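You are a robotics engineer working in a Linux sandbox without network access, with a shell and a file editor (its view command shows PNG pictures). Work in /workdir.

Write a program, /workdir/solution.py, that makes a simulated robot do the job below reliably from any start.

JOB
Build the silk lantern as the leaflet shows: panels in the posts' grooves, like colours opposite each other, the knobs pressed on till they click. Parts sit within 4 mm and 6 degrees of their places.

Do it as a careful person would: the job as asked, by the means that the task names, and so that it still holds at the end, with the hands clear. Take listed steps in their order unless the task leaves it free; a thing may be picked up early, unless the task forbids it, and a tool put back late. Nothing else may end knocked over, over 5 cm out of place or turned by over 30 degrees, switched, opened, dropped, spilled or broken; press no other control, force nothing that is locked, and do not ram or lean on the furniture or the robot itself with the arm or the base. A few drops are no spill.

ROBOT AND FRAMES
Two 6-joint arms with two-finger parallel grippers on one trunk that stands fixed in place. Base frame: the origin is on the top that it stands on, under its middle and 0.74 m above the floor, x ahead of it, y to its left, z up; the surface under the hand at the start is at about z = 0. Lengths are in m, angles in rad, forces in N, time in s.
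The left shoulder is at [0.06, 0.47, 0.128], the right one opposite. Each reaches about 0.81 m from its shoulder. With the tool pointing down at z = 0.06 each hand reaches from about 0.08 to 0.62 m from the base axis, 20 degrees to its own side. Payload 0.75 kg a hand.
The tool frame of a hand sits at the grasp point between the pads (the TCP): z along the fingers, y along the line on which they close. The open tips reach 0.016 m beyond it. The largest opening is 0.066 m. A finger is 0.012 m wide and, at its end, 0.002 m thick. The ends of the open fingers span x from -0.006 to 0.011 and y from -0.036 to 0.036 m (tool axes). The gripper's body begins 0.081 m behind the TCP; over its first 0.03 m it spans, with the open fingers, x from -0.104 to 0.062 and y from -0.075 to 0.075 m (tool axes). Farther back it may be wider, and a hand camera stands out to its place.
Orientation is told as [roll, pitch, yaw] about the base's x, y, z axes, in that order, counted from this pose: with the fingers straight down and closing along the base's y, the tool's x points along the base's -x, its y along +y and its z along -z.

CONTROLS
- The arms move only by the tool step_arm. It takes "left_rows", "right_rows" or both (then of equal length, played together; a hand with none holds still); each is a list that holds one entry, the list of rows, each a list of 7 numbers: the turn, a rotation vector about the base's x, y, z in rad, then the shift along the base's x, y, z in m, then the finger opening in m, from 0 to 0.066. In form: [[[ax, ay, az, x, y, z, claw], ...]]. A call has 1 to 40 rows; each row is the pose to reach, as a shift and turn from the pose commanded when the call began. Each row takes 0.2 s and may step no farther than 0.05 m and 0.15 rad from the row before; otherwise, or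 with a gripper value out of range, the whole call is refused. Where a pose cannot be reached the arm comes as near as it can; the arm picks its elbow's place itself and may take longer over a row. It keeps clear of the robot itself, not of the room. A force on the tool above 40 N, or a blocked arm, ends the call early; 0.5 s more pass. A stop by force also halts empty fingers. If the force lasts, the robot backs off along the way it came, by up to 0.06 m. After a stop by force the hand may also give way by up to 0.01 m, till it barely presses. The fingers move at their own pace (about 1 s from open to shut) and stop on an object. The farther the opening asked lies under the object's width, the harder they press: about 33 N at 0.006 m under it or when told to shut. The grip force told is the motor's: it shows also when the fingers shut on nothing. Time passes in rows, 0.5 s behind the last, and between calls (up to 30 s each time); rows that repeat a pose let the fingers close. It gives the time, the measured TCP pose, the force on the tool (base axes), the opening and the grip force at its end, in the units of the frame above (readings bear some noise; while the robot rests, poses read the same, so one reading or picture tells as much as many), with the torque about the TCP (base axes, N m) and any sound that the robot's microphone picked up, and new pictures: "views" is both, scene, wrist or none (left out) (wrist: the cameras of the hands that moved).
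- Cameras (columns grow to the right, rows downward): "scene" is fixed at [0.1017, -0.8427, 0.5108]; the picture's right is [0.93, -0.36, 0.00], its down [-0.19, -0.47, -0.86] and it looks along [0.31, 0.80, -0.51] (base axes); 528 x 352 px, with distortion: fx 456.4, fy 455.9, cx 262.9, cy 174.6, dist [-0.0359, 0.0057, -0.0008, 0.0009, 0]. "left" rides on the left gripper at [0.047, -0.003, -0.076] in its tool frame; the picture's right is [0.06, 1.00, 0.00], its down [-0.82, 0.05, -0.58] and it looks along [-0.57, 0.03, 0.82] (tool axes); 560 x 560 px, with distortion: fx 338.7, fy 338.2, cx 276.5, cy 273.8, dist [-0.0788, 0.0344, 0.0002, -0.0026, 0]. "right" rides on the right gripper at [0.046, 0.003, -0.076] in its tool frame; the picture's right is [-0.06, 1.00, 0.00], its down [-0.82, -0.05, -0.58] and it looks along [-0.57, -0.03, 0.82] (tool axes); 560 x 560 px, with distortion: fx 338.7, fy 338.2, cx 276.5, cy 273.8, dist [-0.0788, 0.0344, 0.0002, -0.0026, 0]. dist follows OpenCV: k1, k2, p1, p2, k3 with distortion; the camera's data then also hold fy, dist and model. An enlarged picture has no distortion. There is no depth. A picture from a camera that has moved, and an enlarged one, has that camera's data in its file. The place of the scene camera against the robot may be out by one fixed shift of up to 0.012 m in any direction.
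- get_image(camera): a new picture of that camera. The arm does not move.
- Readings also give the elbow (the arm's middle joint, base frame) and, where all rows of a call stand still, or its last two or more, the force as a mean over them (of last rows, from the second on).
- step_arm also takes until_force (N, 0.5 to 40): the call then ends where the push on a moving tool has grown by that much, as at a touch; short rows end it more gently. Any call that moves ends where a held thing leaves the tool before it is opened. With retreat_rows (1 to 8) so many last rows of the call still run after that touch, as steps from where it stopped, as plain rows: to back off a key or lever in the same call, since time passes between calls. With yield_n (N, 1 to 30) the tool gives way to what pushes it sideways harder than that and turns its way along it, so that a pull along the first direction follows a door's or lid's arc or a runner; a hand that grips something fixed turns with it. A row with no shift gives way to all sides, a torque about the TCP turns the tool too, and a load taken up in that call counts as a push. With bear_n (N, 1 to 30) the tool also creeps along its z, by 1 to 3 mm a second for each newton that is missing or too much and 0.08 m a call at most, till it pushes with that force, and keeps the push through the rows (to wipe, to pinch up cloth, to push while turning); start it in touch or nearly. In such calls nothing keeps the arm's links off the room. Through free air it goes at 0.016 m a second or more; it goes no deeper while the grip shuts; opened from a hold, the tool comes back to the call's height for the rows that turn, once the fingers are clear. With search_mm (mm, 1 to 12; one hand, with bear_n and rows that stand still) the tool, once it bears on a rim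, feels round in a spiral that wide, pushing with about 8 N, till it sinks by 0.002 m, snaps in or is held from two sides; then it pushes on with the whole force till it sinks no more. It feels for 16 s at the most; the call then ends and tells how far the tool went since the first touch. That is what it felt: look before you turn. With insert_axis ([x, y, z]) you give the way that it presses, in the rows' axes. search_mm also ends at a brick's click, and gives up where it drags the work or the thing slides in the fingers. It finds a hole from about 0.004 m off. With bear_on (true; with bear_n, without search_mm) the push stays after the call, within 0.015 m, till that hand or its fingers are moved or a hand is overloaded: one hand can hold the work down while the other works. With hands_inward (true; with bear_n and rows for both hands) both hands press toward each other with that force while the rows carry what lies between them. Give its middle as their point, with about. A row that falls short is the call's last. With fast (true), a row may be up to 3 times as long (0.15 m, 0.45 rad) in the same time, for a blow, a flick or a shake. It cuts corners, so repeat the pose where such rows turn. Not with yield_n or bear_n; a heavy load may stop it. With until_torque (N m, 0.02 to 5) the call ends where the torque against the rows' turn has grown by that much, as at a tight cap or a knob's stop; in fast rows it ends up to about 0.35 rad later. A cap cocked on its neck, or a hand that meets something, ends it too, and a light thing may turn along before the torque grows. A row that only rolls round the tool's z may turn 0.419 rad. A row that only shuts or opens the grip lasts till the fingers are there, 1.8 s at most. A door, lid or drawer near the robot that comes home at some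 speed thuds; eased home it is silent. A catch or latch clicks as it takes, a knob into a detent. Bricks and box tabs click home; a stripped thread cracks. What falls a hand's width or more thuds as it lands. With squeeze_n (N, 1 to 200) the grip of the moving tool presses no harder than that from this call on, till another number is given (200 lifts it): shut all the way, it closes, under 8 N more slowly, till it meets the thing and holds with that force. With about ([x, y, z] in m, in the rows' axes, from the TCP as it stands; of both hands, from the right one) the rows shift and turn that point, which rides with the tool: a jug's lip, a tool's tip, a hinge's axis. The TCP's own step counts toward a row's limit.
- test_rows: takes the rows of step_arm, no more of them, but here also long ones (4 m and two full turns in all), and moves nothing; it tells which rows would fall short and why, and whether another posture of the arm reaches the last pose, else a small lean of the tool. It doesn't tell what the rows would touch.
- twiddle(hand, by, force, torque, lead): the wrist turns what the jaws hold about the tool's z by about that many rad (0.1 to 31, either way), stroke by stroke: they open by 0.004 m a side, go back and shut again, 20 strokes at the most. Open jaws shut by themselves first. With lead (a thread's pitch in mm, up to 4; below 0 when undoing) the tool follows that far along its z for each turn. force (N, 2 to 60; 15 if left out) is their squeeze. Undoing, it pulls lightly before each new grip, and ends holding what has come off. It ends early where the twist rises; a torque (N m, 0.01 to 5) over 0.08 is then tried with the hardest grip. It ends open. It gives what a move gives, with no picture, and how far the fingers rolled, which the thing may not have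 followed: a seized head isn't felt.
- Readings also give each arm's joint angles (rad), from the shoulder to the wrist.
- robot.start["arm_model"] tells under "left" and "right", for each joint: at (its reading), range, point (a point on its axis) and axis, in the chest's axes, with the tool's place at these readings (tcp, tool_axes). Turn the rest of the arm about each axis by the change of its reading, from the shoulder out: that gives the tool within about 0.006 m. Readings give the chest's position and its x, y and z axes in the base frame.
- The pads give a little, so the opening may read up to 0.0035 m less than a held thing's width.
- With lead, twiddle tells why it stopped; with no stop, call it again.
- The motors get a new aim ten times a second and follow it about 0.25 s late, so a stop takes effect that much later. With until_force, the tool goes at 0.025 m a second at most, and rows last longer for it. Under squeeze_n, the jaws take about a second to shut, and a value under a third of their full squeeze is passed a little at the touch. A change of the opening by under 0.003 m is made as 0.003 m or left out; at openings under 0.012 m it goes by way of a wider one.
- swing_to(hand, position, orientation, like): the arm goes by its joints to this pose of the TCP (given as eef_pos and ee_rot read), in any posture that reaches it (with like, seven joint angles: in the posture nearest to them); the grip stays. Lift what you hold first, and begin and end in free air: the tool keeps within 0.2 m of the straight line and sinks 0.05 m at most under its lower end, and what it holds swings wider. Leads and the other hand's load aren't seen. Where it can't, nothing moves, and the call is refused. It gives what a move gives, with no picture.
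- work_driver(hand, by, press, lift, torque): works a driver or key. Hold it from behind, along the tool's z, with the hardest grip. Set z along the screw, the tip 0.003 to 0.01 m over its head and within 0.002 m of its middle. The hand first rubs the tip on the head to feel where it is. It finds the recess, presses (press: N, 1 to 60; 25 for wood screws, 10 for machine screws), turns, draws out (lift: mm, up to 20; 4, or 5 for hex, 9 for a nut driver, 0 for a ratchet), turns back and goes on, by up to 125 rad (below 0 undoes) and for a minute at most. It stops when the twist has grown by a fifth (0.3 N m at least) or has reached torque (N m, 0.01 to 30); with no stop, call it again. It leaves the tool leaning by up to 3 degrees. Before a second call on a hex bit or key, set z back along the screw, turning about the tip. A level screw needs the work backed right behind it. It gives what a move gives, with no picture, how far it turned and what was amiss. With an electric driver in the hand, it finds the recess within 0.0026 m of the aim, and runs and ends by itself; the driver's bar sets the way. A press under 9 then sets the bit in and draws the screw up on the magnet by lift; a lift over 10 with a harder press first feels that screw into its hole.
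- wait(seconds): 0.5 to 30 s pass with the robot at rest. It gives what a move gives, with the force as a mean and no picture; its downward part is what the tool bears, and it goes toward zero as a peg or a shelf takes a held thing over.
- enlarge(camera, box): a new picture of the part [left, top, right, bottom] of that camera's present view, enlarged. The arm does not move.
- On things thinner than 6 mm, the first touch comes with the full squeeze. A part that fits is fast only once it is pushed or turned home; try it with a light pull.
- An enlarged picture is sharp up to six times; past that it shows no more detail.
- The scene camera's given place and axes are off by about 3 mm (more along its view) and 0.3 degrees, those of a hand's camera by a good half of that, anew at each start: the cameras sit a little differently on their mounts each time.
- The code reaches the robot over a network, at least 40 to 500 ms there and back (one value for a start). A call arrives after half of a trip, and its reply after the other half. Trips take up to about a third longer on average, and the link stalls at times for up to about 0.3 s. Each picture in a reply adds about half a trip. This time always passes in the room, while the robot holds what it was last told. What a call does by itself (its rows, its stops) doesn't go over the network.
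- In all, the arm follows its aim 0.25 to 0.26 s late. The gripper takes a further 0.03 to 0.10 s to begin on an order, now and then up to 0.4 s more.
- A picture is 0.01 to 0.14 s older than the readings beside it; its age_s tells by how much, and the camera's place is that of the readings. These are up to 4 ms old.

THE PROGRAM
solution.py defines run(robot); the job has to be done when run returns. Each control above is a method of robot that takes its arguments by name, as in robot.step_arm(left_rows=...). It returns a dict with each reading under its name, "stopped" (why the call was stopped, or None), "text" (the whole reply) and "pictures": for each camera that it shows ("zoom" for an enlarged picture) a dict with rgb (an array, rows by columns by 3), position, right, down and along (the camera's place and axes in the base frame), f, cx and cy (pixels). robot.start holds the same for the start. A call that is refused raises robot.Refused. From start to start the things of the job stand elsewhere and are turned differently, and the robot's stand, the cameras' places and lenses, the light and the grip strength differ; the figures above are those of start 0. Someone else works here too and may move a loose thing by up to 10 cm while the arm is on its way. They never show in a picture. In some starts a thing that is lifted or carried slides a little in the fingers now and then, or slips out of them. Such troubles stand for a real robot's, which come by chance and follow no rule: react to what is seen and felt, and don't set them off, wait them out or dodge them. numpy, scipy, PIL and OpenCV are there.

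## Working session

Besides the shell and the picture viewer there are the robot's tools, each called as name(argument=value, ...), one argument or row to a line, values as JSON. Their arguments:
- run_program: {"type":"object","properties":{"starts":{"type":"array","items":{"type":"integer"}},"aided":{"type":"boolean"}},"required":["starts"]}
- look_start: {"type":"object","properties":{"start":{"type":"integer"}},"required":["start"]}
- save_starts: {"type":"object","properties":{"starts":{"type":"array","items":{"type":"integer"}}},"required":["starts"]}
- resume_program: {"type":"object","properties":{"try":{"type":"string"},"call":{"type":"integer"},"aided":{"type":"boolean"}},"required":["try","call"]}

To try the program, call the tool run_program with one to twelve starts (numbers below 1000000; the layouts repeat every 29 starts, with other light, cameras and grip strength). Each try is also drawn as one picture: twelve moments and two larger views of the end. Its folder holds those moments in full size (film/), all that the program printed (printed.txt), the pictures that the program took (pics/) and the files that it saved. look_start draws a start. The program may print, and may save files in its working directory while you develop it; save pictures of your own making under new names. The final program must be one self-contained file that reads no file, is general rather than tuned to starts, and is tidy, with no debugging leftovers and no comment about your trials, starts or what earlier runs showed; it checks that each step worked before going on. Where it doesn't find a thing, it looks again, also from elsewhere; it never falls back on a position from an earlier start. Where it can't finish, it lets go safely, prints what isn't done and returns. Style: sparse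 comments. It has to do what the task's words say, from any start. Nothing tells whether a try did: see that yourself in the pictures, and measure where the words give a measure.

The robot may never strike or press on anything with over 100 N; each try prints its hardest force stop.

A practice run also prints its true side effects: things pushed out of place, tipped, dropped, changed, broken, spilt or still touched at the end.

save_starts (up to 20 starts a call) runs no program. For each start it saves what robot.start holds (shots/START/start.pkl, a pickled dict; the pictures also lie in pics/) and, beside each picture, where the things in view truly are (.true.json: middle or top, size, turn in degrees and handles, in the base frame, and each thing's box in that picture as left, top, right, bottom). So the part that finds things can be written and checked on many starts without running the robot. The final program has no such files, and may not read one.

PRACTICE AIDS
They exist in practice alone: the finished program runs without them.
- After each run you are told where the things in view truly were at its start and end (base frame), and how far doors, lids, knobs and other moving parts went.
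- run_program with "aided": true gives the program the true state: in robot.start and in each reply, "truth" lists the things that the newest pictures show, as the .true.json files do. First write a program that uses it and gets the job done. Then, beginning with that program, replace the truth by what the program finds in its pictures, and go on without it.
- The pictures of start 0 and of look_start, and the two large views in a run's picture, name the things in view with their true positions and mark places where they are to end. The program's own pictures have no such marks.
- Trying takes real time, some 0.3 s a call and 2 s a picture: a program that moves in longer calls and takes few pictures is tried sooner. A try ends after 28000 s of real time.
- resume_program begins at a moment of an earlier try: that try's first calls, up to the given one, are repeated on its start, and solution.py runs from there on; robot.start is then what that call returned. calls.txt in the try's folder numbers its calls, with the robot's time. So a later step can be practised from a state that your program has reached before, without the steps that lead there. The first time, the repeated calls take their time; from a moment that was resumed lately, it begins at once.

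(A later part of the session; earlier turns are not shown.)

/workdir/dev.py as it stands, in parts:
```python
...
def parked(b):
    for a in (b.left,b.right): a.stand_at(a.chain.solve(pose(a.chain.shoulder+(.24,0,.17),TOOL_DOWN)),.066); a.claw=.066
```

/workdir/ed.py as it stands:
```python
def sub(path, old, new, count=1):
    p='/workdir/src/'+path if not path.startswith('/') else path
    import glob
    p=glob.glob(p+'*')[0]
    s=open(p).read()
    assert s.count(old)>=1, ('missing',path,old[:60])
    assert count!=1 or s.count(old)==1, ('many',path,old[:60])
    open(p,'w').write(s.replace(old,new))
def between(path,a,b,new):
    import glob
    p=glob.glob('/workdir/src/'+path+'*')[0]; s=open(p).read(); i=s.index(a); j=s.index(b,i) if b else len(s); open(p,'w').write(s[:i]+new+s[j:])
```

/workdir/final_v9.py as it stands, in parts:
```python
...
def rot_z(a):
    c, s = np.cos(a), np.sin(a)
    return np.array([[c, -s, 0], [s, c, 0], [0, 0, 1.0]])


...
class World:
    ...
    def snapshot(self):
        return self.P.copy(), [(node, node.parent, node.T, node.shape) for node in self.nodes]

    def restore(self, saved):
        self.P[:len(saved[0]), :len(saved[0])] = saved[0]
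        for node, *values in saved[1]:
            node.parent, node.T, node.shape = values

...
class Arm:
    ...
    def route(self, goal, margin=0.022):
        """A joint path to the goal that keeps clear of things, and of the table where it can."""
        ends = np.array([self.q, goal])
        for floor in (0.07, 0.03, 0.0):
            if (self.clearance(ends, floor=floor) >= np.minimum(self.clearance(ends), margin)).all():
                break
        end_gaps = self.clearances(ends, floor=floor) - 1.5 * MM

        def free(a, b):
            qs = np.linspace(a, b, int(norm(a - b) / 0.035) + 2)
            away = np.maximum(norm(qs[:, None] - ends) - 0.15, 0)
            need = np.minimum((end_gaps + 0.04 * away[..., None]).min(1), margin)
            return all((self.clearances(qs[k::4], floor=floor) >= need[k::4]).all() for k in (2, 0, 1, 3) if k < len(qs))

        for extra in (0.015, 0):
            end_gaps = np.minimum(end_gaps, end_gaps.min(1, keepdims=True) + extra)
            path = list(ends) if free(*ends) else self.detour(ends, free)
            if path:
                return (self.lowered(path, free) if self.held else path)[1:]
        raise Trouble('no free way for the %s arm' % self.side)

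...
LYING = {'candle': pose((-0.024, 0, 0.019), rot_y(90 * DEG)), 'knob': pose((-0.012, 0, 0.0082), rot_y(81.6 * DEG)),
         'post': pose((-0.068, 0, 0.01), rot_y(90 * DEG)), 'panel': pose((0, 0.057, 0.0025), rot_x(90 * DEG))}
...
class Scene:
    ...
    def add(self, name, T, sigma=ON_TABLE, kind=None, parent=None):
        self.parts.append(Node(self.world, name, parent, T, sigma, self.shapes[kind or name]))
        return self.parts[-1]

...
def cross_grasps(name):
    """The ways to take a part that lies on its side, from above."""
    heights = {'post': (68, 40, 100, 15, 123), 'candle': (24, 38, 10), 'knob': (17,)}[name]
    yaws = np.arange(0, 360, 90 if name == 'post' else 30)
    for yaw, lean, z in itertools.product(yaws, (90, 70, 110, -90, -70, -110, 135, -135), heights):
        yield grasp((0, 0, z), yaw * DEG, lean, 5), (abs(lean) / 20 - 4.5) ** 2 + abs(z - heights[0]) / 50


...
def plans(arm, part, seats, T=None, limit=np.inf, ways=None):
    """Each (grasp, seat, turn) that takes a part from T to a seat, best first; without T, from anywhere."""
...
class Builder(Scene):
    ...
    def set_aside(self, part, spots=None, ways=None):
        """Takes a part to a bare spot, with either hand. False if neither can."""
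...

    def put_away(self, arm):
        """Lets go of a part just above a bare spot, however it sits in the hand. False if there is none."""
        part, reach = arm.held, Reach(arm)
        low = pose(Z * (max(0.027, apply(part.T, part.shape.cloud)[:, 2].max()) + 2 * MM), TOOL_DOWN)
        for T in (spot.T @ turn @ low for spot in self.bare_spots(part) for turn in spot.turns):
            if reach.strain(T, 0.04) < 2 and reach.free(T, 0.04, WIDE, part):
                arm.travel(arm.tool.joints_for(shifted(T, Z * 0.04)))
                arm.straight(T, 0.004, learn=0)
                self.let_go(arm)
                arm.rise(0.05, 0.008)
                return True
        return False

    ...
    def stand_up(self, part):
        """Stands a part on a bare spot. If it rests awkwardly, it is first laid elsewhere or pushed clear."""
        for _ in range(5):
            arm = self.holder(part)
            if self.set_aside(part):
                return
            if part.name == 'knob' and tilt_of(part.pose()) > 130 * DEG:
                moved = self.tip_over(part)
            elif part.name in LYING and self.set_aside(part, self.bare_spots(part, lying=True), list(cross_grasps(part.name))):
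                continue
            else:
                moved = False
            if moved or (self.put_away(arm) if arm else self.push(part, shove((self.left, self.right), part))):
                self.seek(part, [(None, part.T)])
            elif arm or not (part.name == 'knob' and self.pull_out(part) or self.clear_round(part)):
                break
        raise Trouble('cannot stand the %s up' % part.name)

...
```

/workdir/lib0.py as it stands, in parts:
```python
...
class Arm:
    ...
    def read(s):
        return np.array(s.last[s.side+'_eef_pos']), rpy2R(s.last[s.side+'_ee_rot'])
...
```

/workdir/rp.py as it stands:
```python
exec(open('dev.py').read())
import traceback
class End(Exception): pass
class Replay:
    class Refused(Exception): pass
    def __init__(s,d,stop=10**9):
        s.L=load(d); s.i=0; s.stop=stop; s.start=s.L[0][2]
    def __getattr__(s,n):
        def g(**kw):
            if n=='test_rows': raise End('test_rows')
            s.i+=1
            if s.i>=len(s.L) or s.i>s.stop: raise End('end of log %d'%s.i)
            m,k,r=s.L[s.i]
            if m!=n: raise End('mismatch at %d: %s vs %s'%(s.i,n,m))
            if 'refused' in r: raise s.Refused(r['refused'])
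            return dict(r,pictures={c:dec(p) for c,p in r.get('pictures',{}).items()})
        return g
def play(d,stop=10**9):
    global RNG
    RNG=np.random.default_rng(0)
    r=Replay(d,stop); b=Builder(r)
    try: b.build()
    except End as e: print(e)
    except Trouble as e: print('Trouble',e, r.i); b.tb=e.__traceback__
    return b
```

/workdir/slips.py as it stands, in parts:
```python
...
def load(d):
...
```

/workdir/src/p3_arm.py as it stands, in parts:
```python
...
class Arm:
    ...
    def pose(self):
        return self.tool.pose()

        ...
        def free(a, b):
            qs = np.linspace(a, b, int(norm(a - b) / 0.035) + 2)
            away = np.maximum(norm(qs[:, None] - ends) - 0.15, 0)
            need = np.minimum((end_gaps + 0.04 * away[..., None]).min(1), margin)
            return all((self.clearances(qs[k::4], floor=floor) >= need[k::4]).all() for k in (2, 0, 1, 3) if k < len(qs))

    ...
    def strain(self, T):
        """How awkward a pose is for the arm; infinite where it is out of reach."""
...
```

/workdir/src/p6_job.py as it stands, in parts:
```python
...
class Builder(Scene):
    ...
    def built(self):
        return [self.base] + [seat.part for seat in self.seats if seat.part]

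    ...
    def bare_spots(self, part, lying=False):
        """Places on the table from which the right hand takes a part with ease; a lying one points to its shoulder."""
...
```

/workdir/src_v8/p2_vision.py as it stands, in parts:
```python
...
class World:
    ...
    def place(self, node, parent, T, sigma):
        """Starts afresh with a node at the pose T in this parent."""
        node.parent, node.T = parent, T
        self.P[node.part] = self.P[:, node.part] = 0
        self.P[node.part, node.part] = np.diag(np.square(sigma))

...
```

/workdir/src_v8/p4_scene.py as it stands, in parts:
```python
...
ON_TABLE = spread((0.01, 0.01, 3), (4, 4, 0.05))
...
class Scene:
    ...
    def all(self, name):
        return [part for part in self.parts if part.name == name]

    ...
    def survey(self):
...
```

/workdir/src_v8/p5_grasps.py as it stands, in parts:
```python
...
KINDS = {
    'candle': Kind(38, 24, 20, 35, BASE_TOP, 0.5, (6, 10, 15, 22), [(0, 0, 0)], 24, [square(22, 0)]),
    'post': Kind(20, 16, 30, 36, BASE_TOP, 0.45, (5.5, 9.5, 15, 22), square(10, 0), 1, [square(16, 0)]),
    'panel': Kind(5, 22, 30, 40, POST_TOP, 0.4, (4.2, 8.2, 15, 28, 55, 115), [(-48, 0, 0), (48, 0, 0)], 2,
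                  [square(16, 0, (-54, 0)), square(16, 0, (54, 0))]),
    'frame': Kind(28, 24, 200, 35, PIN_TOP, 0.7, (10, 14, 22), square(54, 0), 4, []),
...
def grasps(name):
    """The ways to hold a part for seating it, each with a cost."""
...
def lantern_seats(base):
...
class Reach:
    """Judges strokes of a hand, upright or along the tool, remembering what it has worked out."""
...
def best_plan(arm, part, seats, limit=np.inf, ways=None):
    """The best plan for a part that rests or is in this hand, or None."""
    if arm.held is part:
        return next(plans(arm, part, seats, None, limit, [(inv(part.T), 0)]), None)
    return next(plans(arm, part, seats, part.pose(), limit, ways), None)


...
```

View /workdir/v/a.png

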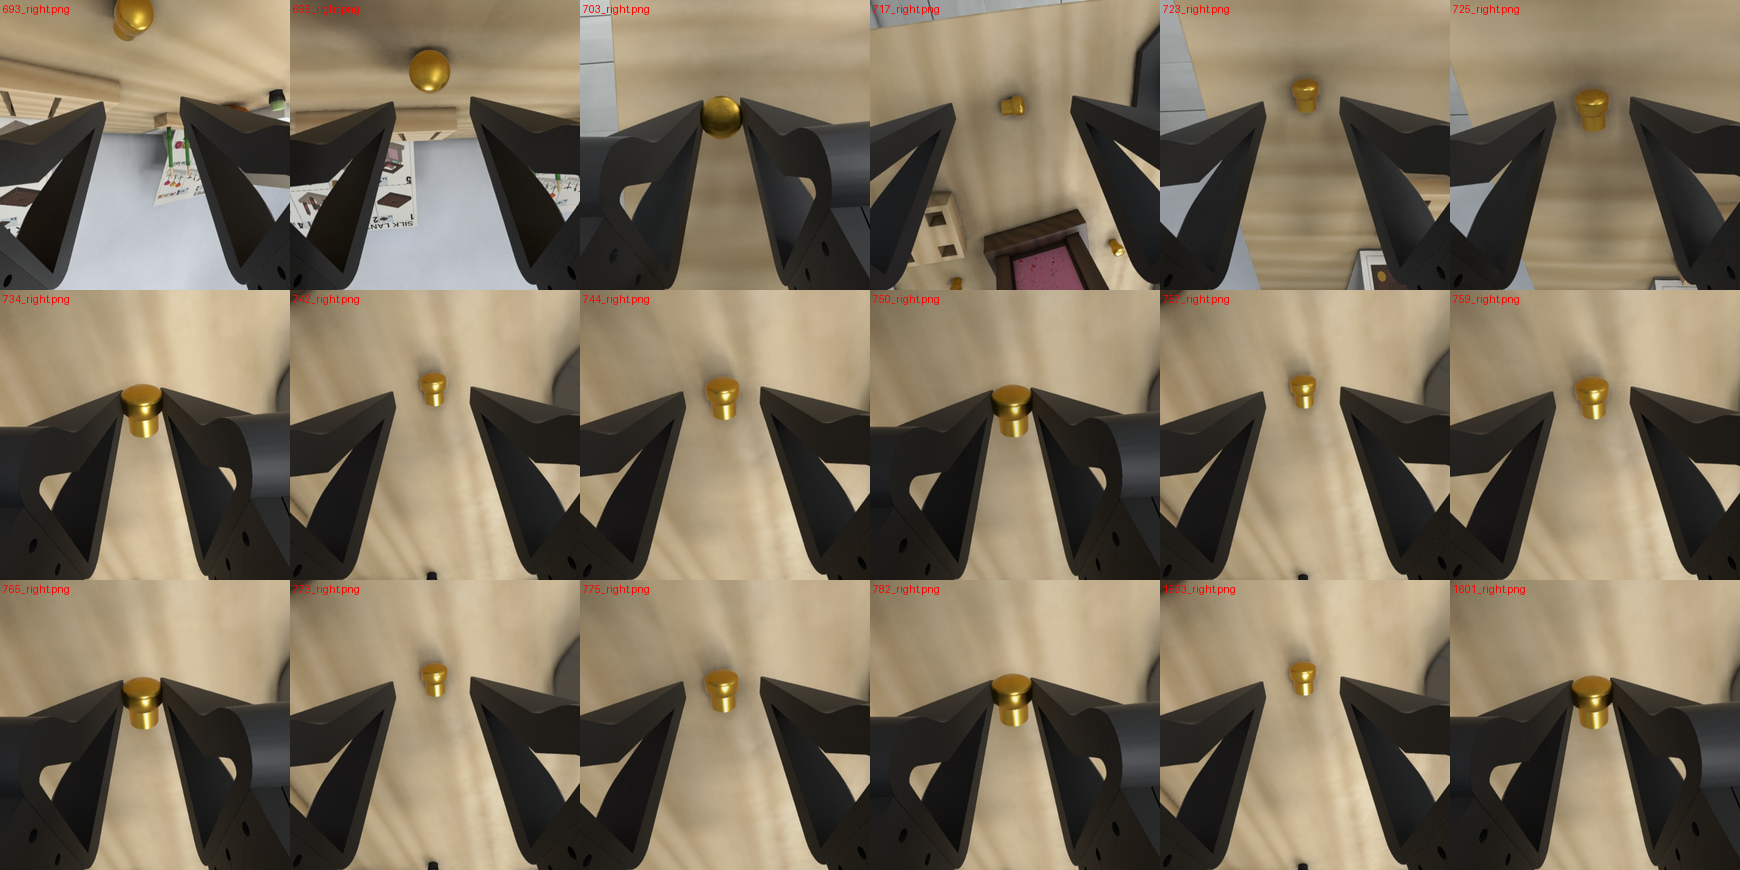

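```bash
cd /workdir && cat dev.py | head -30; sed -n '/    def strain(self, T):/,/    def viewpoint/p' src/p3_arm.py; cat > q1.py <<'EOF'
exec(open('rp.py').read())
import time, pickle
say = lambda *a: None
RNG = np.random.default_rng(0)
r = Replay('runs/062_start176'); b = Builder(r)
try: b.survey()
except End as e: print('end', e)
b.seats = lantern_seats(b.base)
print(b.base.pose()[:3,3], len(b.parts))
knobs = b.all('knob')
for seat in b.seats:
    loose = [p for p in b.all(seat.name) if p not in b.built()]
    if seat.name == 'knob' and len(loose) == 1: break
    b.world.place(loose[0], b.base, seat.T, np.zeros(6)); seat.part = loose[0]
k = loose[0]
t=time.time(); up = b.bare_spots(k); print('upright', len(up), time.time()-t)
t=time.time(); ly = b.bare_spots(k, True); print('lying', len(ly), time.time()-t)
for s in ly:
    b.world.place(k, None, s.T, ON_TABLE)
    reach = Reach(b.right)
    ok = [(int(round(np.degrees(np.arccos(-G[2,2])))), round(float(G[2,0]),2), round(cost + reach.strain(s.T @ G, 0.03),1)) for G, cost in grasps('knob') if cost + reach.strain(s.T @ G, 0.03) < 8 and reach.free(s.T @ G, 0.03, KINDS['knob'].open, k)]
    t=time.time(); plan = best_plan(b.right, k, up)
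    print(s.T[:2,3].round(3), s.T[:2,2].round(2), bool(plan), sorted(set(ok))[:4], round(time.time()-t,1), flush=True)
EOF
OMP_NUM_THREADS=1 timeout 560 python q1.py
```

```text
import sys,glob,pickle
for _f in sorted(glob.glob('/workdir/src/p*.py')): exec(compile(open(_f).read(),_f,'exec'))
from rr import *; from mont import mont
from truth import things,start as start_of
def show(world,view,bodies,sc=1,crop=None):
    im=cv2.resize(view.rgb,None,fx=sc,fy=sc,interpolation=cv2.INTER_CUBIC)
    for b in bodies:
        m=Marks(world,view,b)
        if not len(m): continue
        m.measure(4); m.match(1.0)
        for u,q in zip(m.project()[0],m.quality): cv2.circle(im,tuple(int(round(((v+.5)*sc-.5)*16)) for v in u),14,(0,255,0) if q>.25 else (255,0,0),-1,cv2.LINE_AA,4)
    return im if crop is None else im[crop[1]*sc:crop[3]*sc,crop[0]*sc:crop[2]*sc]
np.set_printoptions(suppress=True,linewidth=200)
def say(*a): pass
def ld(name):
    class U(pickle.Unpickler):
        def find_class(s,m,n): return globals()[n] if m=='__main__' else super().find_class(m,n)
    return U(open('/workdir/states/%s.pkl'%name,'rb')).load()
def top(b,mark=(),sc=500):
    im=np.full((int(.9*sc),int(.66*sc),3),255,np.uint8)
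    for n in b.world.bodies():
        if n.shape.stuff[0]!=BLACK:
            h=cv2.convexHull(((apply(n.pose(),n.shape.cloud)[:,:2]*(1,-1)+(0,.3))*sc).astype(np.int32)); cv2.polylines(im,[h],True,(255,0,0) if n in mark else (0,0,0))
    return im
def parked(b):
    for a in (b.left,b.right): a.stand_at(a.chain.solve(pose(a.chain.shoulder+(.24,0,.17),TOOL_DOWN)),.066); a.claw=.066
    def strain(self, T):
        """How awkward a pose is for the arm; infinite where it is out of reach."""
        true = self.chain.solve(inv(self.tool.parent.pose()) @ T)
        q = true - self.tool.T[:6]
        room = np.minimum(q - self.chain.low, self.chain.high - q)
        if room.min() < 0.035:
            return np.inf
        balked = sum(np.abs(q - other).max() < 0.15 for other in self.balks)
        return np.exp(-room / (0.1, 0.1, 0.15, 0.1, 0.08, 0.15)).sum() + 0.1 * q[3] ** 2 + 0.02 * q[5] ** 2 + balked

    def line(self, A, B, margin=0.0):
        """Joint angles along a straight line of the tool, or None where it is out of reach."""
        count = int(max(norm(B[:3, 3] - A[:3, 3]) / 0.015, norm(turn_of(inv(A) @ B)) / 0.1)) + 1
        qs = [self.tool.joints_for(blend(A, B, t), margin) for t in np.linspace(0, 1, count + 1)]
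        if any(q is None for q in qs) or np.abs(np.diff(qs, axis=0)).max() > 0.5:
            return None
        return qs

    def viewpoint(self, target, distance, way, within, floor, ignore):
[ 0.30651029 -0.20809304 -0.00018244] 15
upright 44 4.580980062484741
lying 48 16.4516499042511
[ 0.359 -0.345] [-0.56 -0.82] True [(32, 0.53, np.float64(2.3)), (42, -0.67, np.float64(2.5)), (42, 0.67, np.float64(3.0)), (52, -0.79, np.float64(3.6))] 0.6
[ 0.42  -0.454] [-0.85  0.51] True [(32, 0.53, np.float64(2.3)), (42, -0.67, np.float64(2.5)), (42, 0.67, np.float64(3.0)), (52, -0.79, np.float64(3.6))] 0.6
[ 0.419 -0.44 ] [-0.78 -0.61] True [(32, 0.53, np.float64(2.2)), (42, -0.67, np.float64(2.4)), (42, 0.67, np.float64(3.0)), (52, -0.79, np.float64(3.5))] 0.6
[ 0.355 -0.381] [-0.64 -0.76] True [(32, 0.53, np.float64(2.3)), (42, -0.67, np.float64(2.5)), (42, 0.67, np.float64(3.0)), (52, -0.79, np.float64(3.6))] 0.5
[ 0.386 -0.446] [-0.87  0.48] True [(32, 0.53, np.float64(2.3)), (42, -0.67, np.float64(2.5)), (42, 0.67, np.float64(3.1)), (52, -0.79, np.float64(3.6))] 0.6
[ 0.384 -0.432] [-0.76 -0.63] True [(32, 0.53, np.float64(2.3)), (42, -0.67, np.float64(2.5)), (42, 0.67, np.float64(3.0)), (52, -0.79, np.float64(3.6))] 0.5
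[0.32  0.113] [-0.4 -0.9] True [(42, 0.67, np.float64(2.9)), (52, 0.79, np.float64(3.9))] 0.4
[0.325 0.109] [-0.84 -0.52] True [(32, 0.53, np.float64(2.0)), (42, -0.67, np.float64(2.3)), (42, 0.67, np.float64(2.8)), (52, -0.79, np.float64(3.5))] 0.5
[ 0.43 -0.49] [-0.8   0.59] True [(32, 0.53, np.float64(2.3)), (42, -0.67, np.float64(2.4)), (42, 0.67, np.float64(3.0)), (52, -0.79, np.float64(3.5))] 0.6
[ 0.43  -0.476] [-0.84 -0.53] True [(32, 0.53, np.float64(2.2)), (42, -0.67, np.float64(2.4)), (42, 0.67, np.float64(3.0)), (52, -0.79, np.float64(3.5))] 0.5
[0.313 0.074] [-0.84 -0.51] True [(32, 0.53, np.float64(2.0)), (42, -0.67, np.float64(2.3)), (42, 0.67, np.float64(2.8)), (52, -0.79, np.float64(3.5))] 0.5
[0.308 0.028] [-0.86 -0.49] True [(32, 0.53, np.float64(2.1)), (42, -0.67, np.float64(2.4)), (42, 0.67, np.float64(2.9)), (52, -0.79, np.float64(3.5))] 0.5
[0.284 0.111] [-0.36 -0.92] True [(42, 0.67, np.float64(3.1)), (52, 0.79, np.float64(3.9))] 0.4
[0.29  0.107] [-0.82 -0.56] True [(32, 0.53, np.float64(2.0)), (42, -0.67, np.float64(2.3)), (42, 0.67, np.float64(2.8)), (52, -0.79, np.float64(3.5))] 0.5
[0.277 0.112] [ 0.23 -0.96] True [(42, 0.67, np.float64(2.8)), (52, -0.79, np.float64(3.5)), (52, 0.79, np.float64(3.9))] 0.7
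[ 0.353 -0.43 ] [-0.89  0.42] True [(32, 0.53, np.float64(2.4)), (42, -0.67, np.float64(2.5)), (42, 0.67, np.float64(3.1)), (52, -0.79, np.float64(3.6))] 0.5
[ 0.351 -0.417] [-0.72 -0.68] True [(32, 0.53, np.float64(2.3)), (42, -0.67, np.float64(2.5)), (42, 0.67, np.float64(3.1)), (52, -0.79, np.float64(3.6))] 0.5
[ 0.395 -0.482] [-0.81  0.57] True [(32, 0.53, np.float64(2.3)), (42, -0.67, np.float64(2.5)), (42, 0.67, np.float64(3.0)), (52, -0.79, np.float64(3.6))] 0.6
[ 0.395 -0.468] [-0.82 -0.55] True [(32, 0.53, np.float64(2.3)), (42, -0.67, np.float64(2.5)), (42, 0.67, np.float64(3.0)), (52, -0.79, np.float64(3.6))] 0.6
[ 0.332 -0.505] [-0.75  0.64] True [(32, 0.53, np.float64(2.4)), (42, -0.67, np.float64(2.5)), (42, 0.67, np.float64(3.1)), (52, -0.79, np.float64(3.6))] 0.6
[ 0.333 -0.492] [-0.87 -0.47] True [(32, 0.53, np.float64(2.4)), (42, -0.67, np.float64(2.5)), (42, 0.67, np.float64(3.1)), (52, -0.79, np.float64(3.6))] 0.6
[ 0.355 -0.466] [-0.84  0.53] True [(32, 0.53, np.float64(2.4)), (42, -0.67, np.float64(2.5)), (42, 0.67, np.float64(3.1)), (52, -0.79, np.float64(3.6))] 0.5
[ 0.355 -0.453] [-0.8  -0.59] True [(32, 0.53, np.float64(2.3)), (42, -0.67, np.float64(2.5)), (42, 0.67, np.float64(3.1)), (52, -0.79, np.float64(3.6))] 0.5
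[ 0.318 -0.433] [-0.9   0.41] True [(42, -0.67, np.float64(2.5)), (42, 0.67, np.float64(3.1)), (52, -0.79, np.float64(3.6)), (52, 0.79, np.float64(4.1))] 0.6
[ 0.316 -0.419] [-0.71 -0.69] True [(52, -0.79, np.float64(3.6)), (52, 0.79, np.float64(4.1))] 0.8
[ 0.312 -0.474] [-0.82  0.55] True [(52, -0.79, np.float64(3.6)), (52, 0.79, np.float64(4.1))] 0.8
[ 0.312 -0.461] [-0.81 -0.57] True [(52, -0.79, np.float64(3.6)), (52, 0.79, np.float64(4.1))] 0.8
[0.341 0.043] [-0.88 -0.46] True [(32, 0.53, np.float64(2.0)), (42, -0.67, np.float64(2.4)), (42, 0.67, np.float64(2.8)), (52, -0.79, np.float64(3.5))] 0.5
[ 0.296 -0.513] [-0.72  0.68] True [(52, -0.79, np.float64(3.6))] 0.8
[ 0.298 -0.5  ] [-0.89 -0.43] True [(52, -0.79, np.float64(3.6))] 0.8
[ 0.275 -0.006] [-0.84 -0.52] True [(42, -0.67, np.float64(2.4)), (42, 0.67, np.float64(2.9)), (52, -0.79, np.float64(3.5)), (52, 0.79, np.float64(4.0))] 0.6
[ 0.367 -0.508] [-0.76  0.64] True [(32, 0.53, np.float64(2.4)), (42, -0.67, np.float64(2.5)), (42, 0.67, np.float64(3.1)), (52, -0.79, np.float64(3.6))] 0.5
[ 0.368 -0.494] [-0.87 -0.47] True [(32, 0.53, np.float64(2.3)), (42, -0.67, np.float64(2.5)), (42, 0.67, np.float64(3.0)), (52, -0.79, np.float64(3.6))] 0.5
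[ 0.157 -0.135] [-0.75 -0.64] True [(32, 0.53, np.float64(2.3)), (42, -0.67, np.float64(2.5)), (42, 0.67, np.float64(3.0)), (52, -0.79, np.float64(3.6))] 0.5
[ 0.454 -0.515] [-0.76  0.64] True [(42, -0.67, np.float64(2.4)), (42, 0.67, np.float64(3.0)), (52, -0.79, np.float64(3.5)), (52, 0.79, np.float64(4.0))] 0.6
[ 0.456 -0.502] [-0.87 -0.48] True [(32, 0.53, np.float64(2.2)), (42, -0.67, np.float64(2.4)), (42, 0.67, np.float64(3.0)), (52, -0.79, np.float64(3.5))] 0.5
[0.177 0.097] [-0.2  -0.97] False [(52, 0.79, np.float64(3.9))] 0.5
[0.17  0.096] [ 0.38 -0.91] True [(42, -0.67, np.float64(2.4)), (42, 0.67, np.float64(2.8)), (52, -0.79, np.float64(3.5)), (52, 0.79, np.float64(3.9))] 0.6
[ 0.407 -0.518] [-0.75  0.65] True [(32, 0.53, np.float64(2.3)), (42, -0.67, np.float64(2.5)), (42, 0.67, np.float64(3.0)), (52, -0.79, np.float64(3.6))] 0.5
[ 0.408 -0.504] [-0.88 -0.46] True [(32, 0.53, np.float64(2.2)), (42, -0.67, np.float64(2.4)), (42, 0.67, np.float64(3.0)), (52, -0.79, np.float64(3.6))] 0.5
[ 0.455 -0.464] [-0.83  0.53] True [(32, 0.53, np.float64(2.2)), (42, -0.67, np.float64(2.4)), (42, 0.67, np.float64(3.0)), (52, -0.79, np.float64(3.5))] 0.6
[ 0.455 -0.45 ] [-0.8  -0.58] True [(32, 0.53, np.float64(2.2)), (42, -0.67, np.float64(2.4)), (42, 0.67, np.float64(3.0)), (52, -0.79, np.float64(3.5))] 0.5
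[ 0.121 -0.131] [-0.68 -0.72] True [(32, 0.53, np.float64(2.3)), (42, -0.67, np.float64(2.5)), (42, 0.67, np.float64(3.0)), (52, -0.79, np.float64(3.6))] 0.5
[ 0.157 -0.223] [-0.8  -0.58] True [(32, 0.53, np.float64(2.5)), (42, -0.67, np.float64(2.5)), (42, 0.67, np.float64(3.1)), (52, -0.79, np.float64(3.6))] 0.5
[ 0.16  -0.018] [-0.21 -0.97] False [(52, 0.79, np.float64(4.4))] 0.6
[ 0.24  -0.011] [-0.81 -0.57] True [(32, 0.53, np.float64(2.1)), (42, -0.67, np.float64(2.4)), (42, 0.67, np.float64(2.9)), (52, -0.79, np.float64(3.5))] 0.5
[ 0.126 -0.167] [-0.7  -0.69] True [(32, 0.53, np.float64(2.4)), (42, -0.67, np.float64(2.5)), (42, 0.67, np.float64(3.1)), (52, -0.79, np.float64(3.6))] 0.5
[0.283 0.054] [-0.83 -0.54] True [(32, 0.53, np.float64(2.1)), (42, -0.67, np.float64(2.4)), (42, 0.67, np.float64(2.8)), (52, -0.79, np.float64(3.5))] 0.6
```

```bash
cd /workdir && tail -28 runs/069_start205/calls.txt | tr '\n' ';'; for i in 1601_right 1610_left 1613_right 1615_right 1617_right; do python -c "
import json;d=json.load(open('runs/069_start205/pics/$i.json'));print('$i',d['position'],d['along'],d['right'])"; done; sed -n '/    def clearances/,/    def clearance(self/p;/    def viewpoint/,$p' src/p3_arm.py; grep -n -A8 "^class Trouble" src/*.py; grep -n -A8 "^class Astray\|^class Defeat" src/*.py; grep -l "no free way" runs/0[4-6]*/printed.txt
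```

```text
1516 4169.0 s step_arm;1517 4169.1 s get_image;1518 4170.8 s step_arm;1519 4172.6 s step_arm;1520 4174.0 s step_arm;1521 4175.8 s step_arm;1522 4177.3 s step_arm;1523 4177.4 s get_image;1524 4179.4 s step_arm;1525 4181.5 s wait;1526 4182.6 s wait;1527 4183.4 s swing_to;1528 4185.6 s step_arm;1529 4186.7 s wait;1530 4194.8 s step_arm;1531 4198.9 s step_arm;1532 4199.0 s get_image;1533 4203.3 s step_arm;1534 4208.1 s step_arm;1535 4208.2 s get_image;1536 4213.3 s step_arm;1537 4213.4 s get_image;1538 4225.8 s step_arm;1539 4225.9 s get_image;1540 4256.5 s wait;1541 4258.7 s step_arm;1542 4259.8 s wait;1543 4288.3 s step_arm;1601_right [0.1447, -0.0788, 0.1388] [0.1472, 0.4084, -0.9008] [-0.9509, 0.3091, -0.0153]
1610_left [0.1552, 0.1667, 0.351] [0.1367, -0.4768, -0.8683] [0.481, 0.7982, -0.3626]
1613_right [0.0306, -0.2067, 0.3229] [0.4582, 0.3804, -0.8033] [-0.3309, 0.9118, 0.243]
1615_right [0.3096, -0.0378, 0.319] [-0.3251, -0.2305, -0.9172] [0.9419, 0.0076, -0.3358]
1617_right [0.1432, -0.002, 0.2124] [0.2482, -0.2137, -0.9448] [0.0129, 0.9759, -0.2175]
    def clearances(self, qs, ignore=(), opening=None, load=None, floor=0.0):
        """How far each piece of the arm is from each thing at these joint angles. load is (body, its pose in the tool)."""
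        if load is None and self.held and self.held not in ignore:
            load = self.held, self.held.T
        tools = np.array([self.tool.pose_at(q) for q in qs])
        links = np.array([self.link_poses(q) for q in qs])
        hand = self.hand(tools, max(self.opening, self.claw) if opening is None else opening)
        parts = [(*piece, extra) for piece, extra in zip(hand, (0, 0, 6 * MM))] + [(self.links[1].shape, links[:, 1], 10 * MM)]
        if load:
            parts.append((load[0].shape, tools @ load[1], 0))
        others = [(b.shape, b.pose()) for b in self.world.bodies()
                  if not (b.within(self.tool) or b in self.links or b in ignore or (load and b is load[0]))]
        others += self.world.keep_out.values()
        tables = []
        for shape, poses, extra in parts:
            lowest = (poses[:, 2, :3] @ shape.cloud.T).min(1) + poses[:, 2, 3]
            tables.append(np.c_[gap_table(shape, poses, others), lowest - floor] - extra)
        return np.hstack(tables)

    def clearance(self, *arguments, **options):
    def viewpoint(self, target, distance, way, within, floor, ignore):
        """Joint angles from which the camera sees the target along about this way."""
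        aim = self.camera.T[:3, :3] @ unit([0, -0.2, 1])
        out = target - self.chain.shoulder
        found = []
        for lean, side, roll, scale in RNG.uniform((-1.4, -0.5, -2.9, 0.88), (0.3, 0.5, 2.9, 1.12), (900, 4)):
            R = rot_z(np.arctan2(out[1], out[0])) @ rot_y(lean) @ rot_x(side) @ rot_z(roll) @ TOOL_DOWN
            off = np.arccos(np.clip(R @ aim @ unit(way), -1, 1))
            if off < within:
                q = self.tool.joints_for(pose(target - R @ (aim * distance * scale + self.camera.T[:3, 3]), R), 0.1)
                if q is not None:
                    found.append((2 * off + 0.35 * norm(q - self.q) + 2 * abs(scale - 1), q))
        for _, q in sorted(found, key=lambda pair: pair[0])[:60]:
            if self.clearance([q], floor=floor)[0] > 0.03 and self.sees(q, target, ignore):
                return q
        return None

    def sees(self, q, target, ignore):
        camera = self.tool.pose_at(q) @ self.camera.T
        others = [b for b in self.world.bodies() if not (b.within(self.tool) or b in self.links or b in ignore)]
        ray = apply(inv(camera), target)
        return cast(others, camera, ray[None] / ray[2])[0][0] > ray[2] - 0.015
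src/p1_core.py:22:class Trouble(Exception):
src/p1_core.py-23-    """A step did not work."""
src/p1_core.py-24-
src/p1_core.py-25-
src/p1_core.py-26-class Defeat(Trouble):
src/p1_core.py-27-    """Trying again would not help."""
src/p1_core.py-28-
src/p1_core.py-29-
src/p1_core.py-30-class Astray(Trouble):
src/p1_core.py:26:class Defeat(Trouble):
src/p1_core.py-27-    """Trying again would not help."""
src/p1_core.py-28-
src/p1_core.py-29-
src/p1_core.py:30:class Astray(Trouble):
src/p1_core.py-31-    """A thing is not where it was thought to be."""
src/p1_core.py-32-
src/p1_core.py-33-    def __init__(self, thing, how='is not in its place'):
src/p1_core.py-34-        super().__init__('the %s %s' % (thing.name, how))
src/p1_core.py-35-        self.thing = thing
src/p1_core.py-36-
src/p1_core.py-37-
src/p1_core.py-38-# ---------------------------------------------------------------- poses
runs/053_start143/printed.txt
runs/069_start205/printed.txt
```

```bash
cd /workdir && cp -r src src_v9 && cat > e.py <<'EOF'
from ed import *
sub('p6', "    def put_away(self, arm):", '''    def lay_aside(self, part):
        """Lays a part down anew, so that the right hand can stand it up from there. False if neither hand can."""
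        upright = self.bare_spots(part)
        spots = [spot for spot in self.bare_spots(part, lying=True)
                 if np.abs(spot.T - part.pose())[:3, 2:].max() > 0.02 and any(plans(self.right, part, upright, spot.T))]
        return self.set_aside(part, spots, list(cross_grasps(part.name)))

    def put_away(self, arm):''')
sub('p6', "self.set_aside(part, self.bare_spots(part, lying=True), list(cross_grasps(part.name))):", "self.lay_aside(part):")
sub('p3', "        for extra in (0.015, 0):\n", "        for extra, margin in ((0.015, margin), (0, margin), (0, 0.55 * margin)):\n")
EOF
python e.py && cat > q2.py <<'EOF'
exec(open('rp.py').read())
import time
RNG = np.random.default_rng(0)
r = Replay('runs/062_start176'); b = Builder(r)
b.survey(); b.seats = lantern_seats(b.base); parked(b)
def fake(part, spots=None, ways=None):
    plan = best_plan(b.right, part, spots, ways=ways)
    print('  spots', len(spots), 'plan', plan and plan[1].T[:2, 3].round(3), flush=True)
    if plan:
        b.world.place(part, None, plan[1].T @ plan[2], ON_TABLE)
        print('  then stands up:', bool(best_plan(b.right, part, b.bare_spots(part))), flush=True)
b.set_aside = fake
def test(part, xy, yaw):
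    saved = b.world.snapshot()
    b.world.place(part, None, pose((*xy, 0), rot_z(yaw)) @ LYING[part.name], ON_TABLE)
    t = time.time(); print(part.name, xy, yaw); b.lay_aside(part); print('  %.0f s' % (time.time() - t))
    b.world.restore(saved)
seen = set()
for seat in b.seats:
    loose = [p for p in b.all(seat.name) if p not in b.built()]
    if seat.name in ('candle', 'post', 'knob') and len(loose) <= 2 and seat.name not in seen:
        seen.add(seat.name)
        test(loose[0], (0.3, 0.0) if seat.name == 'knob' else (0.25, -0.45), 0.3)
        if seat.name == 'knob': test(loose[0], (0.16, -0.018), -1.79); break
    b.world.place(loose[0], b.base, seat.T, np.zeros(6)); seat.part = loose[0]
EOF
OMP_NUM_THREADS=1 timeout 560 python q2.py; python clean.py final_v10.py; diff final_v9.py final_v10.py
```

```text
candle (0.25, -0.45) 0.3
  spots 37 plan [ 0.322 -0.481]
  then stands up: True
  16 s
post (0.25, -0.45) 0.3
  spots 12 plan [ 0.159 -0.091]
  then stands up: True
  3 s
knob (0.3, 0.0) 0.3
  spots 43 plan [ 0.43  -0.476]
  then stands up: True
  47 s
knob (0.16, -0.018) -1.79
  spots 43 plan [ 0.43  -0.476]
  then stands up: True
  47 s
unused local search score
undefined set() lines 3023 long 0 130
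1325c1325
<         for extra in (0.015, 0):
---
>         for extra, margin in ((0.015, margin), (0, margin), (0, 0.55 * margin)):
2445a2446,2452
>     def lay_aside(self, part):
>         """Lays a part down anew, so that the right hand can stand it up from there. False if neither hand can."""
>         upright = self.bare_spots(part)
>         spots = [spot for spot in self.bare_spots(part, lying=True)
>                  if np.abs(spot.T - part.pose())[:3, 2:].max() > 0.02 and any(plans(self.right, part, upright, spot.T))]
>         return self.set_aside(part, spots, list(cross_grasps(part.name)))
> 
2483c2490
<             elif part.name in LYING and self.set_aside(part, self.bare_spots(part, lying=True), list(cross_grasps(part.name))):
---
>             elif part.name in LYING and self.lay_aside(part):
```

```bash
cd /workdir && cp -r src src_v10 && cp final_v10.py solution.py && python -c "import solution"
```

```text
(no output)
```

run_program(
  starts=[206,207,208,209,210,211],
)

```text
start 206: the program ran to its end; ended at 1439 s after 696 calls; force stops 0; side effects: none; picture: runs/070_start206/film.png
truly, at the start (base frame, m): lantern base middle [0.465, -0.208, 0.015], turned -91.0 degrees; battery candle middle [0.638, -0.463, 0.033], turned -34.0 degrees; grooved post middle [0.38, -0.361, 0.088], turned -89.0 degrees; grooved post middle [0.381, -0.421, 0.088], turned 1.0 degrees; grooved post middle [0.441, -0.419, 0.088], turned -89.0 degrees; grooved post middle [0.44, -0.359, 0.088], turned -179.0 degrees; pink silk panel middle [0.453, 0.162, 0.065], turned 5.0 degrees; teal silk panel middle [0.456, 0.121, 0.065], turned 5.0 degrees; pink silk panel middle [0.464, 0.025, 0.065], turned 5.0 degrees; teal silk panel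 middle [0.46, 0.075, 0.065], turned 5.0 degrees; lantern frame middle [0.2, 0.116, 0.006], turned -136.0 degrees; brass knob middle [0.402, -0.072, 0.013], turned 49.0 degrees; brass knob middle [0.275, -0.353, 0.013], turned -94.0 degrees; brass knob middle [0.497, -0.35, 0.013], turned -42.0 degrees; brass knob middle [0.582, -0.47, 0.013], turned -66.0 degrees; panel holder middle [0.458, 0.096, 0.014], turned -85.0 degrees
truly, at the end (base frame, m): lantern base middle [0.43, -0.221, 0.015], turned -90.0 degrees; battery candle middle [0.431, -0.221, 0.041], turned 84.0 degrees; grooved post middle [0.376, -0.167, 0.088], turned -90.0 degrees; grooved post middle [0.376, -0.274, 0.088], turned 0.0 degrees; grooved post middle [0.484, -0.275, 0.088], turned 90.0 degrees; grooved post middle [0.484, -0.167, 0.088], turned 180.0 degrees; pink silk panel middle [0.431, -0.167, 0.087], turned 179.0 degrees; teal silk panel middle [0.484, -0.222, 0.087], turned -90.0 degrees; pink silk panel middle [0.43, -0.275, 0.087], turned 179.0 degrees; teal silk panel middle [0.377, -0.221, 0.087], turned -90.0 degrees; lantern frame middle [0.431, -0.221, 0.151], turned 180.0 degrees; brass knob middle [0.484, -0.167, 0.17], turned 108.0 degrees; brass knob middle [0.376, -0.274, 0.17], turned -74.0 degrees; brass knob middle [0.376, -0.167, 0.17], turned -11.0 degrees; brass knob middle [0.484, -0.275, 0.17], turned -128.0 degrees; leaf collar middle [0.26, 0.435, 0.011], turned -60.0 degrees

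start 207: the program ran to its end; ended at 1326 s after 666 calls; force stops 0; side effects: none; picture: runs/070_start207/film.png
truly, at the start (base frame, m): lantern base middle [0.256, -0.16, 0.015], turned 5.0 degrees; battery candle middle [0.427, -0.473, 0.033], turned 119.0 degrees; grooved post middle [0.431, -0.336, 0.088], turned -97.0 degrees; grooved post middle [0.424, -0.395, 0.088], turned -7.0 degrees; grooved post middle [0.483, -0.403, 0.088], turned -97.0 degrees; grooved post middle [0.491, -0.343, 0.088], turned 173.0 degrees; pink silk panel middle [0.482, 0.132, 0.065], turned 4.0 degrees; teal silk panel middle [0.485, 0.091, 0.065], turned 4.0 degrees; pink silk panel middle [0.492, -0.006, 0.065], turned 4.0 degrees; teal silk panel middle [0.488, 0.045, 0.065], turned 4.0 degrees; lantern frame middle [0.33, 0.08, 0.006], turned 4.0 degrees; brass knob middle [0.369, -0.098, 0.013], turned 74.0 degrees; brass knob middle [0.417, -0.236, 0.013], turned -32.0 degrees; brass knob middle [0.28, -0.371, 0.013], turned -86.0 degrees; panel holder middle [0.487, 0.066, 0.014], turned -86.0 degrees; poppy stem middle [0.5, 0.253, 0.075], turned -90.0 degrees
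truly, at the end (base frame, m): lantern base middle [0.256, -0.159, 0.015], turned 5.0 degrees; battery candle middle [0.256, -0.159, 0.041], turned -77.0 degrees; grooved post middle [0.207, -0.218, 0.088], turned 5.0 degrees; grooved post middle [0.314, -0.209, 0.088], turned 95.0 degrees; grooved post middle [0.198, -0.11, 0.088], turned -85.0 degrees; grooved post middle [0.306, -0.101, 0.088], turned -175.0 degrees; pink silk panel middle [0.31, -0.155, 0.087], turned -85.0 degrees; teal silk panel middle [0.252, -0.105, 0.087], turned -175.0 degrees; pink silk panel middle [0.203, -0.164, 0.087], turned -85.0 degrees; teal silk panel middle [0.261, -0.213, 0.087], turned -176.0 degrees; lantern frame middle [0.256, -0.159, 0.151], turned 94.0 degrees; brass knob middle [0.314, -0.209, 0.17], turned 88.0 degrees; brass knob middle [0.306, -0.101, 0.17], turned -145.0 degrees; brass knob middle [0.198, -0.11, 0.17], turned 19.0 degrees; brass knob middle [0.207, -0.218, 0.17], turned -51.0 degrees; leaf collar middle [0.26, 0.435, 0.011], turned -60.0 degrees

start 208: the program ran to its end; ended at 1262 s after 764 calls; force stops 0; side effects: none; picture: runs/070_start208/film.png
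truly, at the start (base frame, m): lantern base middle [0.377, -0.15, 0.015], turned -85.0 degrees; battery candle middle [0.261, -0.44, 0.033], turned -174.0 degrees; grooved post middle [0.414, -0.449, 0.088], turned -73.0 degrees; grooved post middle [0.432, -0.507, 0.088], turned 17.0 degrees; grooved post middle [0.489, -0.488, 0.088], turned -73.0 degrees; grooved post middle [0.471, -0.431, 0.088], turned -163.0 degrees; pink silk panel middle [0.427, 0.169, 0.065], turned 6.0 degrees; teal silk panel middle [0.432, 0.128, 0.065], turned 6.0 degrees; pink silk panel middle [0.442, 0.032, 0.065], turned 6.0 degrees; teal silk panel middle [0.437, 0.082, 0.065], turned 6.0 degrees; lantern frame middle [0.17, 0.042, 0.006], turned -112.0 degrees; brass knob middle [0.492, -0.09, 0.013], turned 130.0 degrees; brass knob middle [0.491, -0.276, 0.013], turned -89.0 degrees; brass knob middle [0.227, -0.2, 0.013], turned 3.0 degrees; brass knob middle [0.264, -0.304, 0.013], turned 112.0 degrees; panel holder middle [0.434, 0.103, 0.014], turned -84.0 degrees
truly, at the end (base frame, m): lantern base middle [0.377, -0.15, 0.015], turned -85.0 degrees; battery candle middle [0.377, -0.15, 0.041], turned -137.0 degrees; grooved post middle [0.328, -0.209, 0.088], turned 5.0 degrees; grooved post middle [0.436, -0.199, 0.088], turned 95.0 degrees; grooved post middle [0.425, -0.091, 0.088], turned -175.0 degrees; grooved post middle [0.318, -0.101, 0.088], turned -85.0 degrees; pink silk panel middle [0.371, -0.096, 0.087], turned -175.0 degrees; teal silk panel middle [0.431, -0.144, 0.087], turned -85.0 degrees; pink silk panel middle [0.382, -0.204, 0.087], turned -175.0 degrees; teal silk panel middle [0.323, -0.155, 0.087], turned -84.0 degrees; lantern frame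 middle [0.377, -0.15, 0.151], turned -174.0 degrees; brass knob middle [0.436, -0.199, 0.17], turned 119.0 degrees; brass knob middle [0.425, -0.091, 0.17], turned -125.0 degrees; brass knob middle [0.318, -0.101, 0.17], turned -125.0 degrees; brass knob middle [0.328, -0.209, 0.17], turned 147.0 degrees; leaf collar middle [0.26, 0.435, 0.011], turned -60.0 degrees

start 209: the program ran to its end; ended at 1179 s after 691 calls; force stops 0; side effects: none; picture: runs/070_start209/film.png
truly, at the start (base frame, m): lantern base middle [0.273, -0.135, 0.015], turned 92.0 degrees; battery candle middle [0.284, -0.498, 0.033], turned -82.0 degrees; grooved post middle [0.388, -0.396, 0.088], turned -120.0 degrees; grooved post middle [0.357, -0.448, 0.088], turned -30.0 degrees; grooved post middle [0.409, -0.478, 0.088], turned -120.0 degrees; grooved post middle [0.439, -0.426, 0.088], turned 150.0 degrees; pink silk panel middle [0.438, 0.064, 0.065], turned 18.0 degrees; teal silk panel middle [0.451, 0.025, 0.065], turned 18.0 degrees; pink silk panel middle [0.481, -0.067, 0.065], turned 18.0 degrees; teal silk panel middle [0.465, -0.019, 0.065], turned 18.0 degrees; lantern frame middle [0.258, 0.098, 0.006], turned 76.0 degrees; brass knob middle [0.345, -0.248, 0.013], turned -33.0 degrees; brass knob middle [0.297, -0.358, 0.013], turned 83.0 degrees; brass knob middle [0.552, -0.462, 0.013], turned -126.0 degrees; brass knob middle [0.459, -0.338, 0.013], turned 101.0 degrees; poppy stem middle [0.5, 0.357, 0.075], turned -90.0 degrees
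truly, at the end (base frame, m): lantern base middle [0.273, -0.134, 0.015], turned 92.0 degrees; battery candle middle [0.274, -0.134, 0.041], turned 97.0 degrees; grooved post middle [0.218, -0.082, 0.088], turned -88.0 degrees; grooved post middle [0.329, -0.187, 0.088], turned 92.0 degrees; grooved post middle [0.221, -0.19, 0.088], turned 2.0 degrees; grooved post middle [0.326, -0.079, 0.088], turned -179.0 degrees; pink silk panel middle [0.328, -0.133, 0.087], turned -88.0 degrees; teal silk panel middle [0.272, -0.08, 0.087], turned -179.0 degrees; pink silk panel middle [0.219, -0.137, 0.087], turned 91.0 degrees; teal silk panel middle [0.275, -0.189, 0.087], turned 2.0 degrees; lantern frame middle [0.274, -0.134, 0.151], turned -178.0 degrees; brass knob middle [0.329, -0.187, 0.17], turned 149.0 degrees; brass knob middle [0.221, -0.19, 0.17], turned 113.0 degrees; brass knob middle [0.326, -0.079, 0.17], turned -66.0 degrees; brass knob middle [0.218, -0.082, 0.17], turned 160.0 degrees; leaf collar middle [0.26, 0.435, 0.011], turned -60.0 degrees
Setback: the panel is not in its place

start 210: the program ran to its end; ended at 1320 s after 720 calls; force stops 0; side effects: none; picture: runs/070_start210/film.png
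truly, at the start (base frame, m): lantern base middle [0.249, -0.291, 0.015], turned 82.0 degrees; battery candle middle [0.391, -0.128, 0.033], turned 103.0 degrees; grooved post middle [0.444, -0.38, 0.088], turned -91.0 degrees; grooved post middle [0.444, -0.44, 0.088], turned -1.0 degrees; grooved post middle [0.504, -0.441, 0.088], turned -91.0 degrees; grooved post middle [0.504, -0.381, 0.088], turned 179.0 degrees; pink silk panel middle [0.482, 0.071, 0.065], turned -5.0 degrees; teal silk panel middle [0.478, 0.03, 0.065], turned -5.0 degrees; pink silk panel middle [0.47, -0.066, 0.065], turned -5.0 degrees; teal silk panel middle [0.474, -0.016, 0.065], turned -5.0 degrees; lantern frame middle [0.155, -0.06, 0.006], turned -122.0 degrees; brass knob middle [0.203, -0.478, 0.013], turned -84.0 degrees; brass knob middle [0.469, -0.243, 0.013], turned -51.0 degrees; brass knob middle [0.448, -0.303, 0.013], turned -1.0 degrees; brass knob middle [0.403, -0.288, 0.013], turned -35.0 degrees; poppy stem middle [0.5, 0.357, 0.075], turned -90.0 degrees
truly, at the end (base frame, m): lantern base middle [0.25, -0.291, 0.015], turned 82.0 degrees; battery candle middle [0.25, -0.29, 0.041], turned 92.0 degrees; grooved post middle [0.189, -0.336, 0.088], turned -8.0 degrees; grooved post middle [0.296, -0.352, 0.088], turned 82.0 degrees; grooved post middle [0.204, -0.229, 0.088], turned -98.0 degrees; grooved post middle [0.311, -0.245, 0.088], turned 172.0 degrees; pink silk panel middle [0.304, -0.298, 0.087], turned -98.0 degrees; teal silk panel middle [0.258, -0.237, 0.087], turned 172.0 degrees; pink silk panel middle [0.196, -0.282, 0.087], turned 82.0 degrees; teal silk panel middle [0.242, -0.344, 0.087], turned 172.0 degrees; lantern frame middle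 [0.249, -0.291, 0.151], turned -98.0 degrees; brass knob middle [0.296, -0.352, 0.17], turned -48.0 degrees; brass knob middle [0.189, -0.336, 0.17], turned -30.0 degrees; brass knob middle [0.311, -0.245, 0.17], turned 7.0 degrees; brass knob middle [0.204, -0.229, 0.17], turned 33.0 degrees; leaf collar middle [0.26, 0.435, 0.011], turned -60.0 degrees

start 211: the program ran to its end; ended at 1143 s after 650 calls; force stops 0; side effects: none; picture: runs/070_start211/film.png
truly, at the start (base frame, m): lantern base middle [0.23, -0.305, 0.015], turned -111.0 degrees; battery candle middle [0.355, -0.447, 0.033], turned 81.0 degrees; grooved post middle [0.436, -0.405, 0.088], turned -74.0 degrees; grooved post middle [0.452, -0.463, 0.088], turned 16.0 degrees; grooved post middle [0.51, -0.447, 0.088], turned -74.0 degrees; grooved post middle [0.494, -0.389, 0.088], turned -164.0 degrees; pink silk panel middle [0.434, 0.019, 0.065], turned -9.0 degrees; teal silk panel middle [0.427, -0.022, 0.065], turned -9.0 degrees; pink silk panel middle [0.412, -0.117, 0.065], turned -9.0 degrees; teal silk panel middle [0.42, -0.067, 0.065], turned -9.0 degrees; lantern frame middle [0.172, -0.032, 0.006], turned 136.0 degrees; brass knob middle [0.289, -0.475, 0.013], turned -85.0 degrees; brass knob middle [0.415, -0.326, 0.013], turned -168.0 degrees; brass knob middle [0.312, -0.55, 0.013], turned -47.0 degrees; brass knob middle [0.502, -0.224, 0.013], turned 85.0 degrees; panel holder middle [0.423, -0.047, 0.014], turned -99.0 degrees
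truly, at the end (base frame, m): lantern base middle [0.23, -0.304, 0.015], turned -111.0 degrees; battery candle middle [0.23, -0.304, 0.041], turned -94.0 degrees; grooved post middle [0.161, -0.335, 0.088], turned -21.0 degrees; grooved post middle [0.261, -0.374, 0.088], turned 69.0 degrees; grooved post middle [0.3, -0.274, 0.088], turned 159.0 degrees; grooved post middle [0.2, -0.234, 0.088], turned -111.0 degrees; pink silk panel middle [0.28, -0.324, 0.087], turned -111.0 degrees; teal silk panel middle [0.249, -0.254, 0.087], turned -21.0 degrees; pink silk panel middle [0.18, -0.284, 0.087], turned 69.0 degrees; teal silk panel middle [0.211, -0.355, 0.087], turned -22.0 degrees; lantern frame middle [0.23, -0.304, 0.151], turned 159.0 degrees; brass knob middle [0.299, -0.274, 0.17], turned -5.0 degrees; brass knob middle [0.261, -0.374, 0.17], turned -161.0 degrees; brass knob middle [0.2, -0.234, 0.17], turned 20.0 degrees; brass knob middle [0.161, -0.335, 0.17], turned 95.0 degrees; leaf collar middle [0.26, 0.435, 0.011], turned -60.0 degrees
Setback: the panel was missed
```

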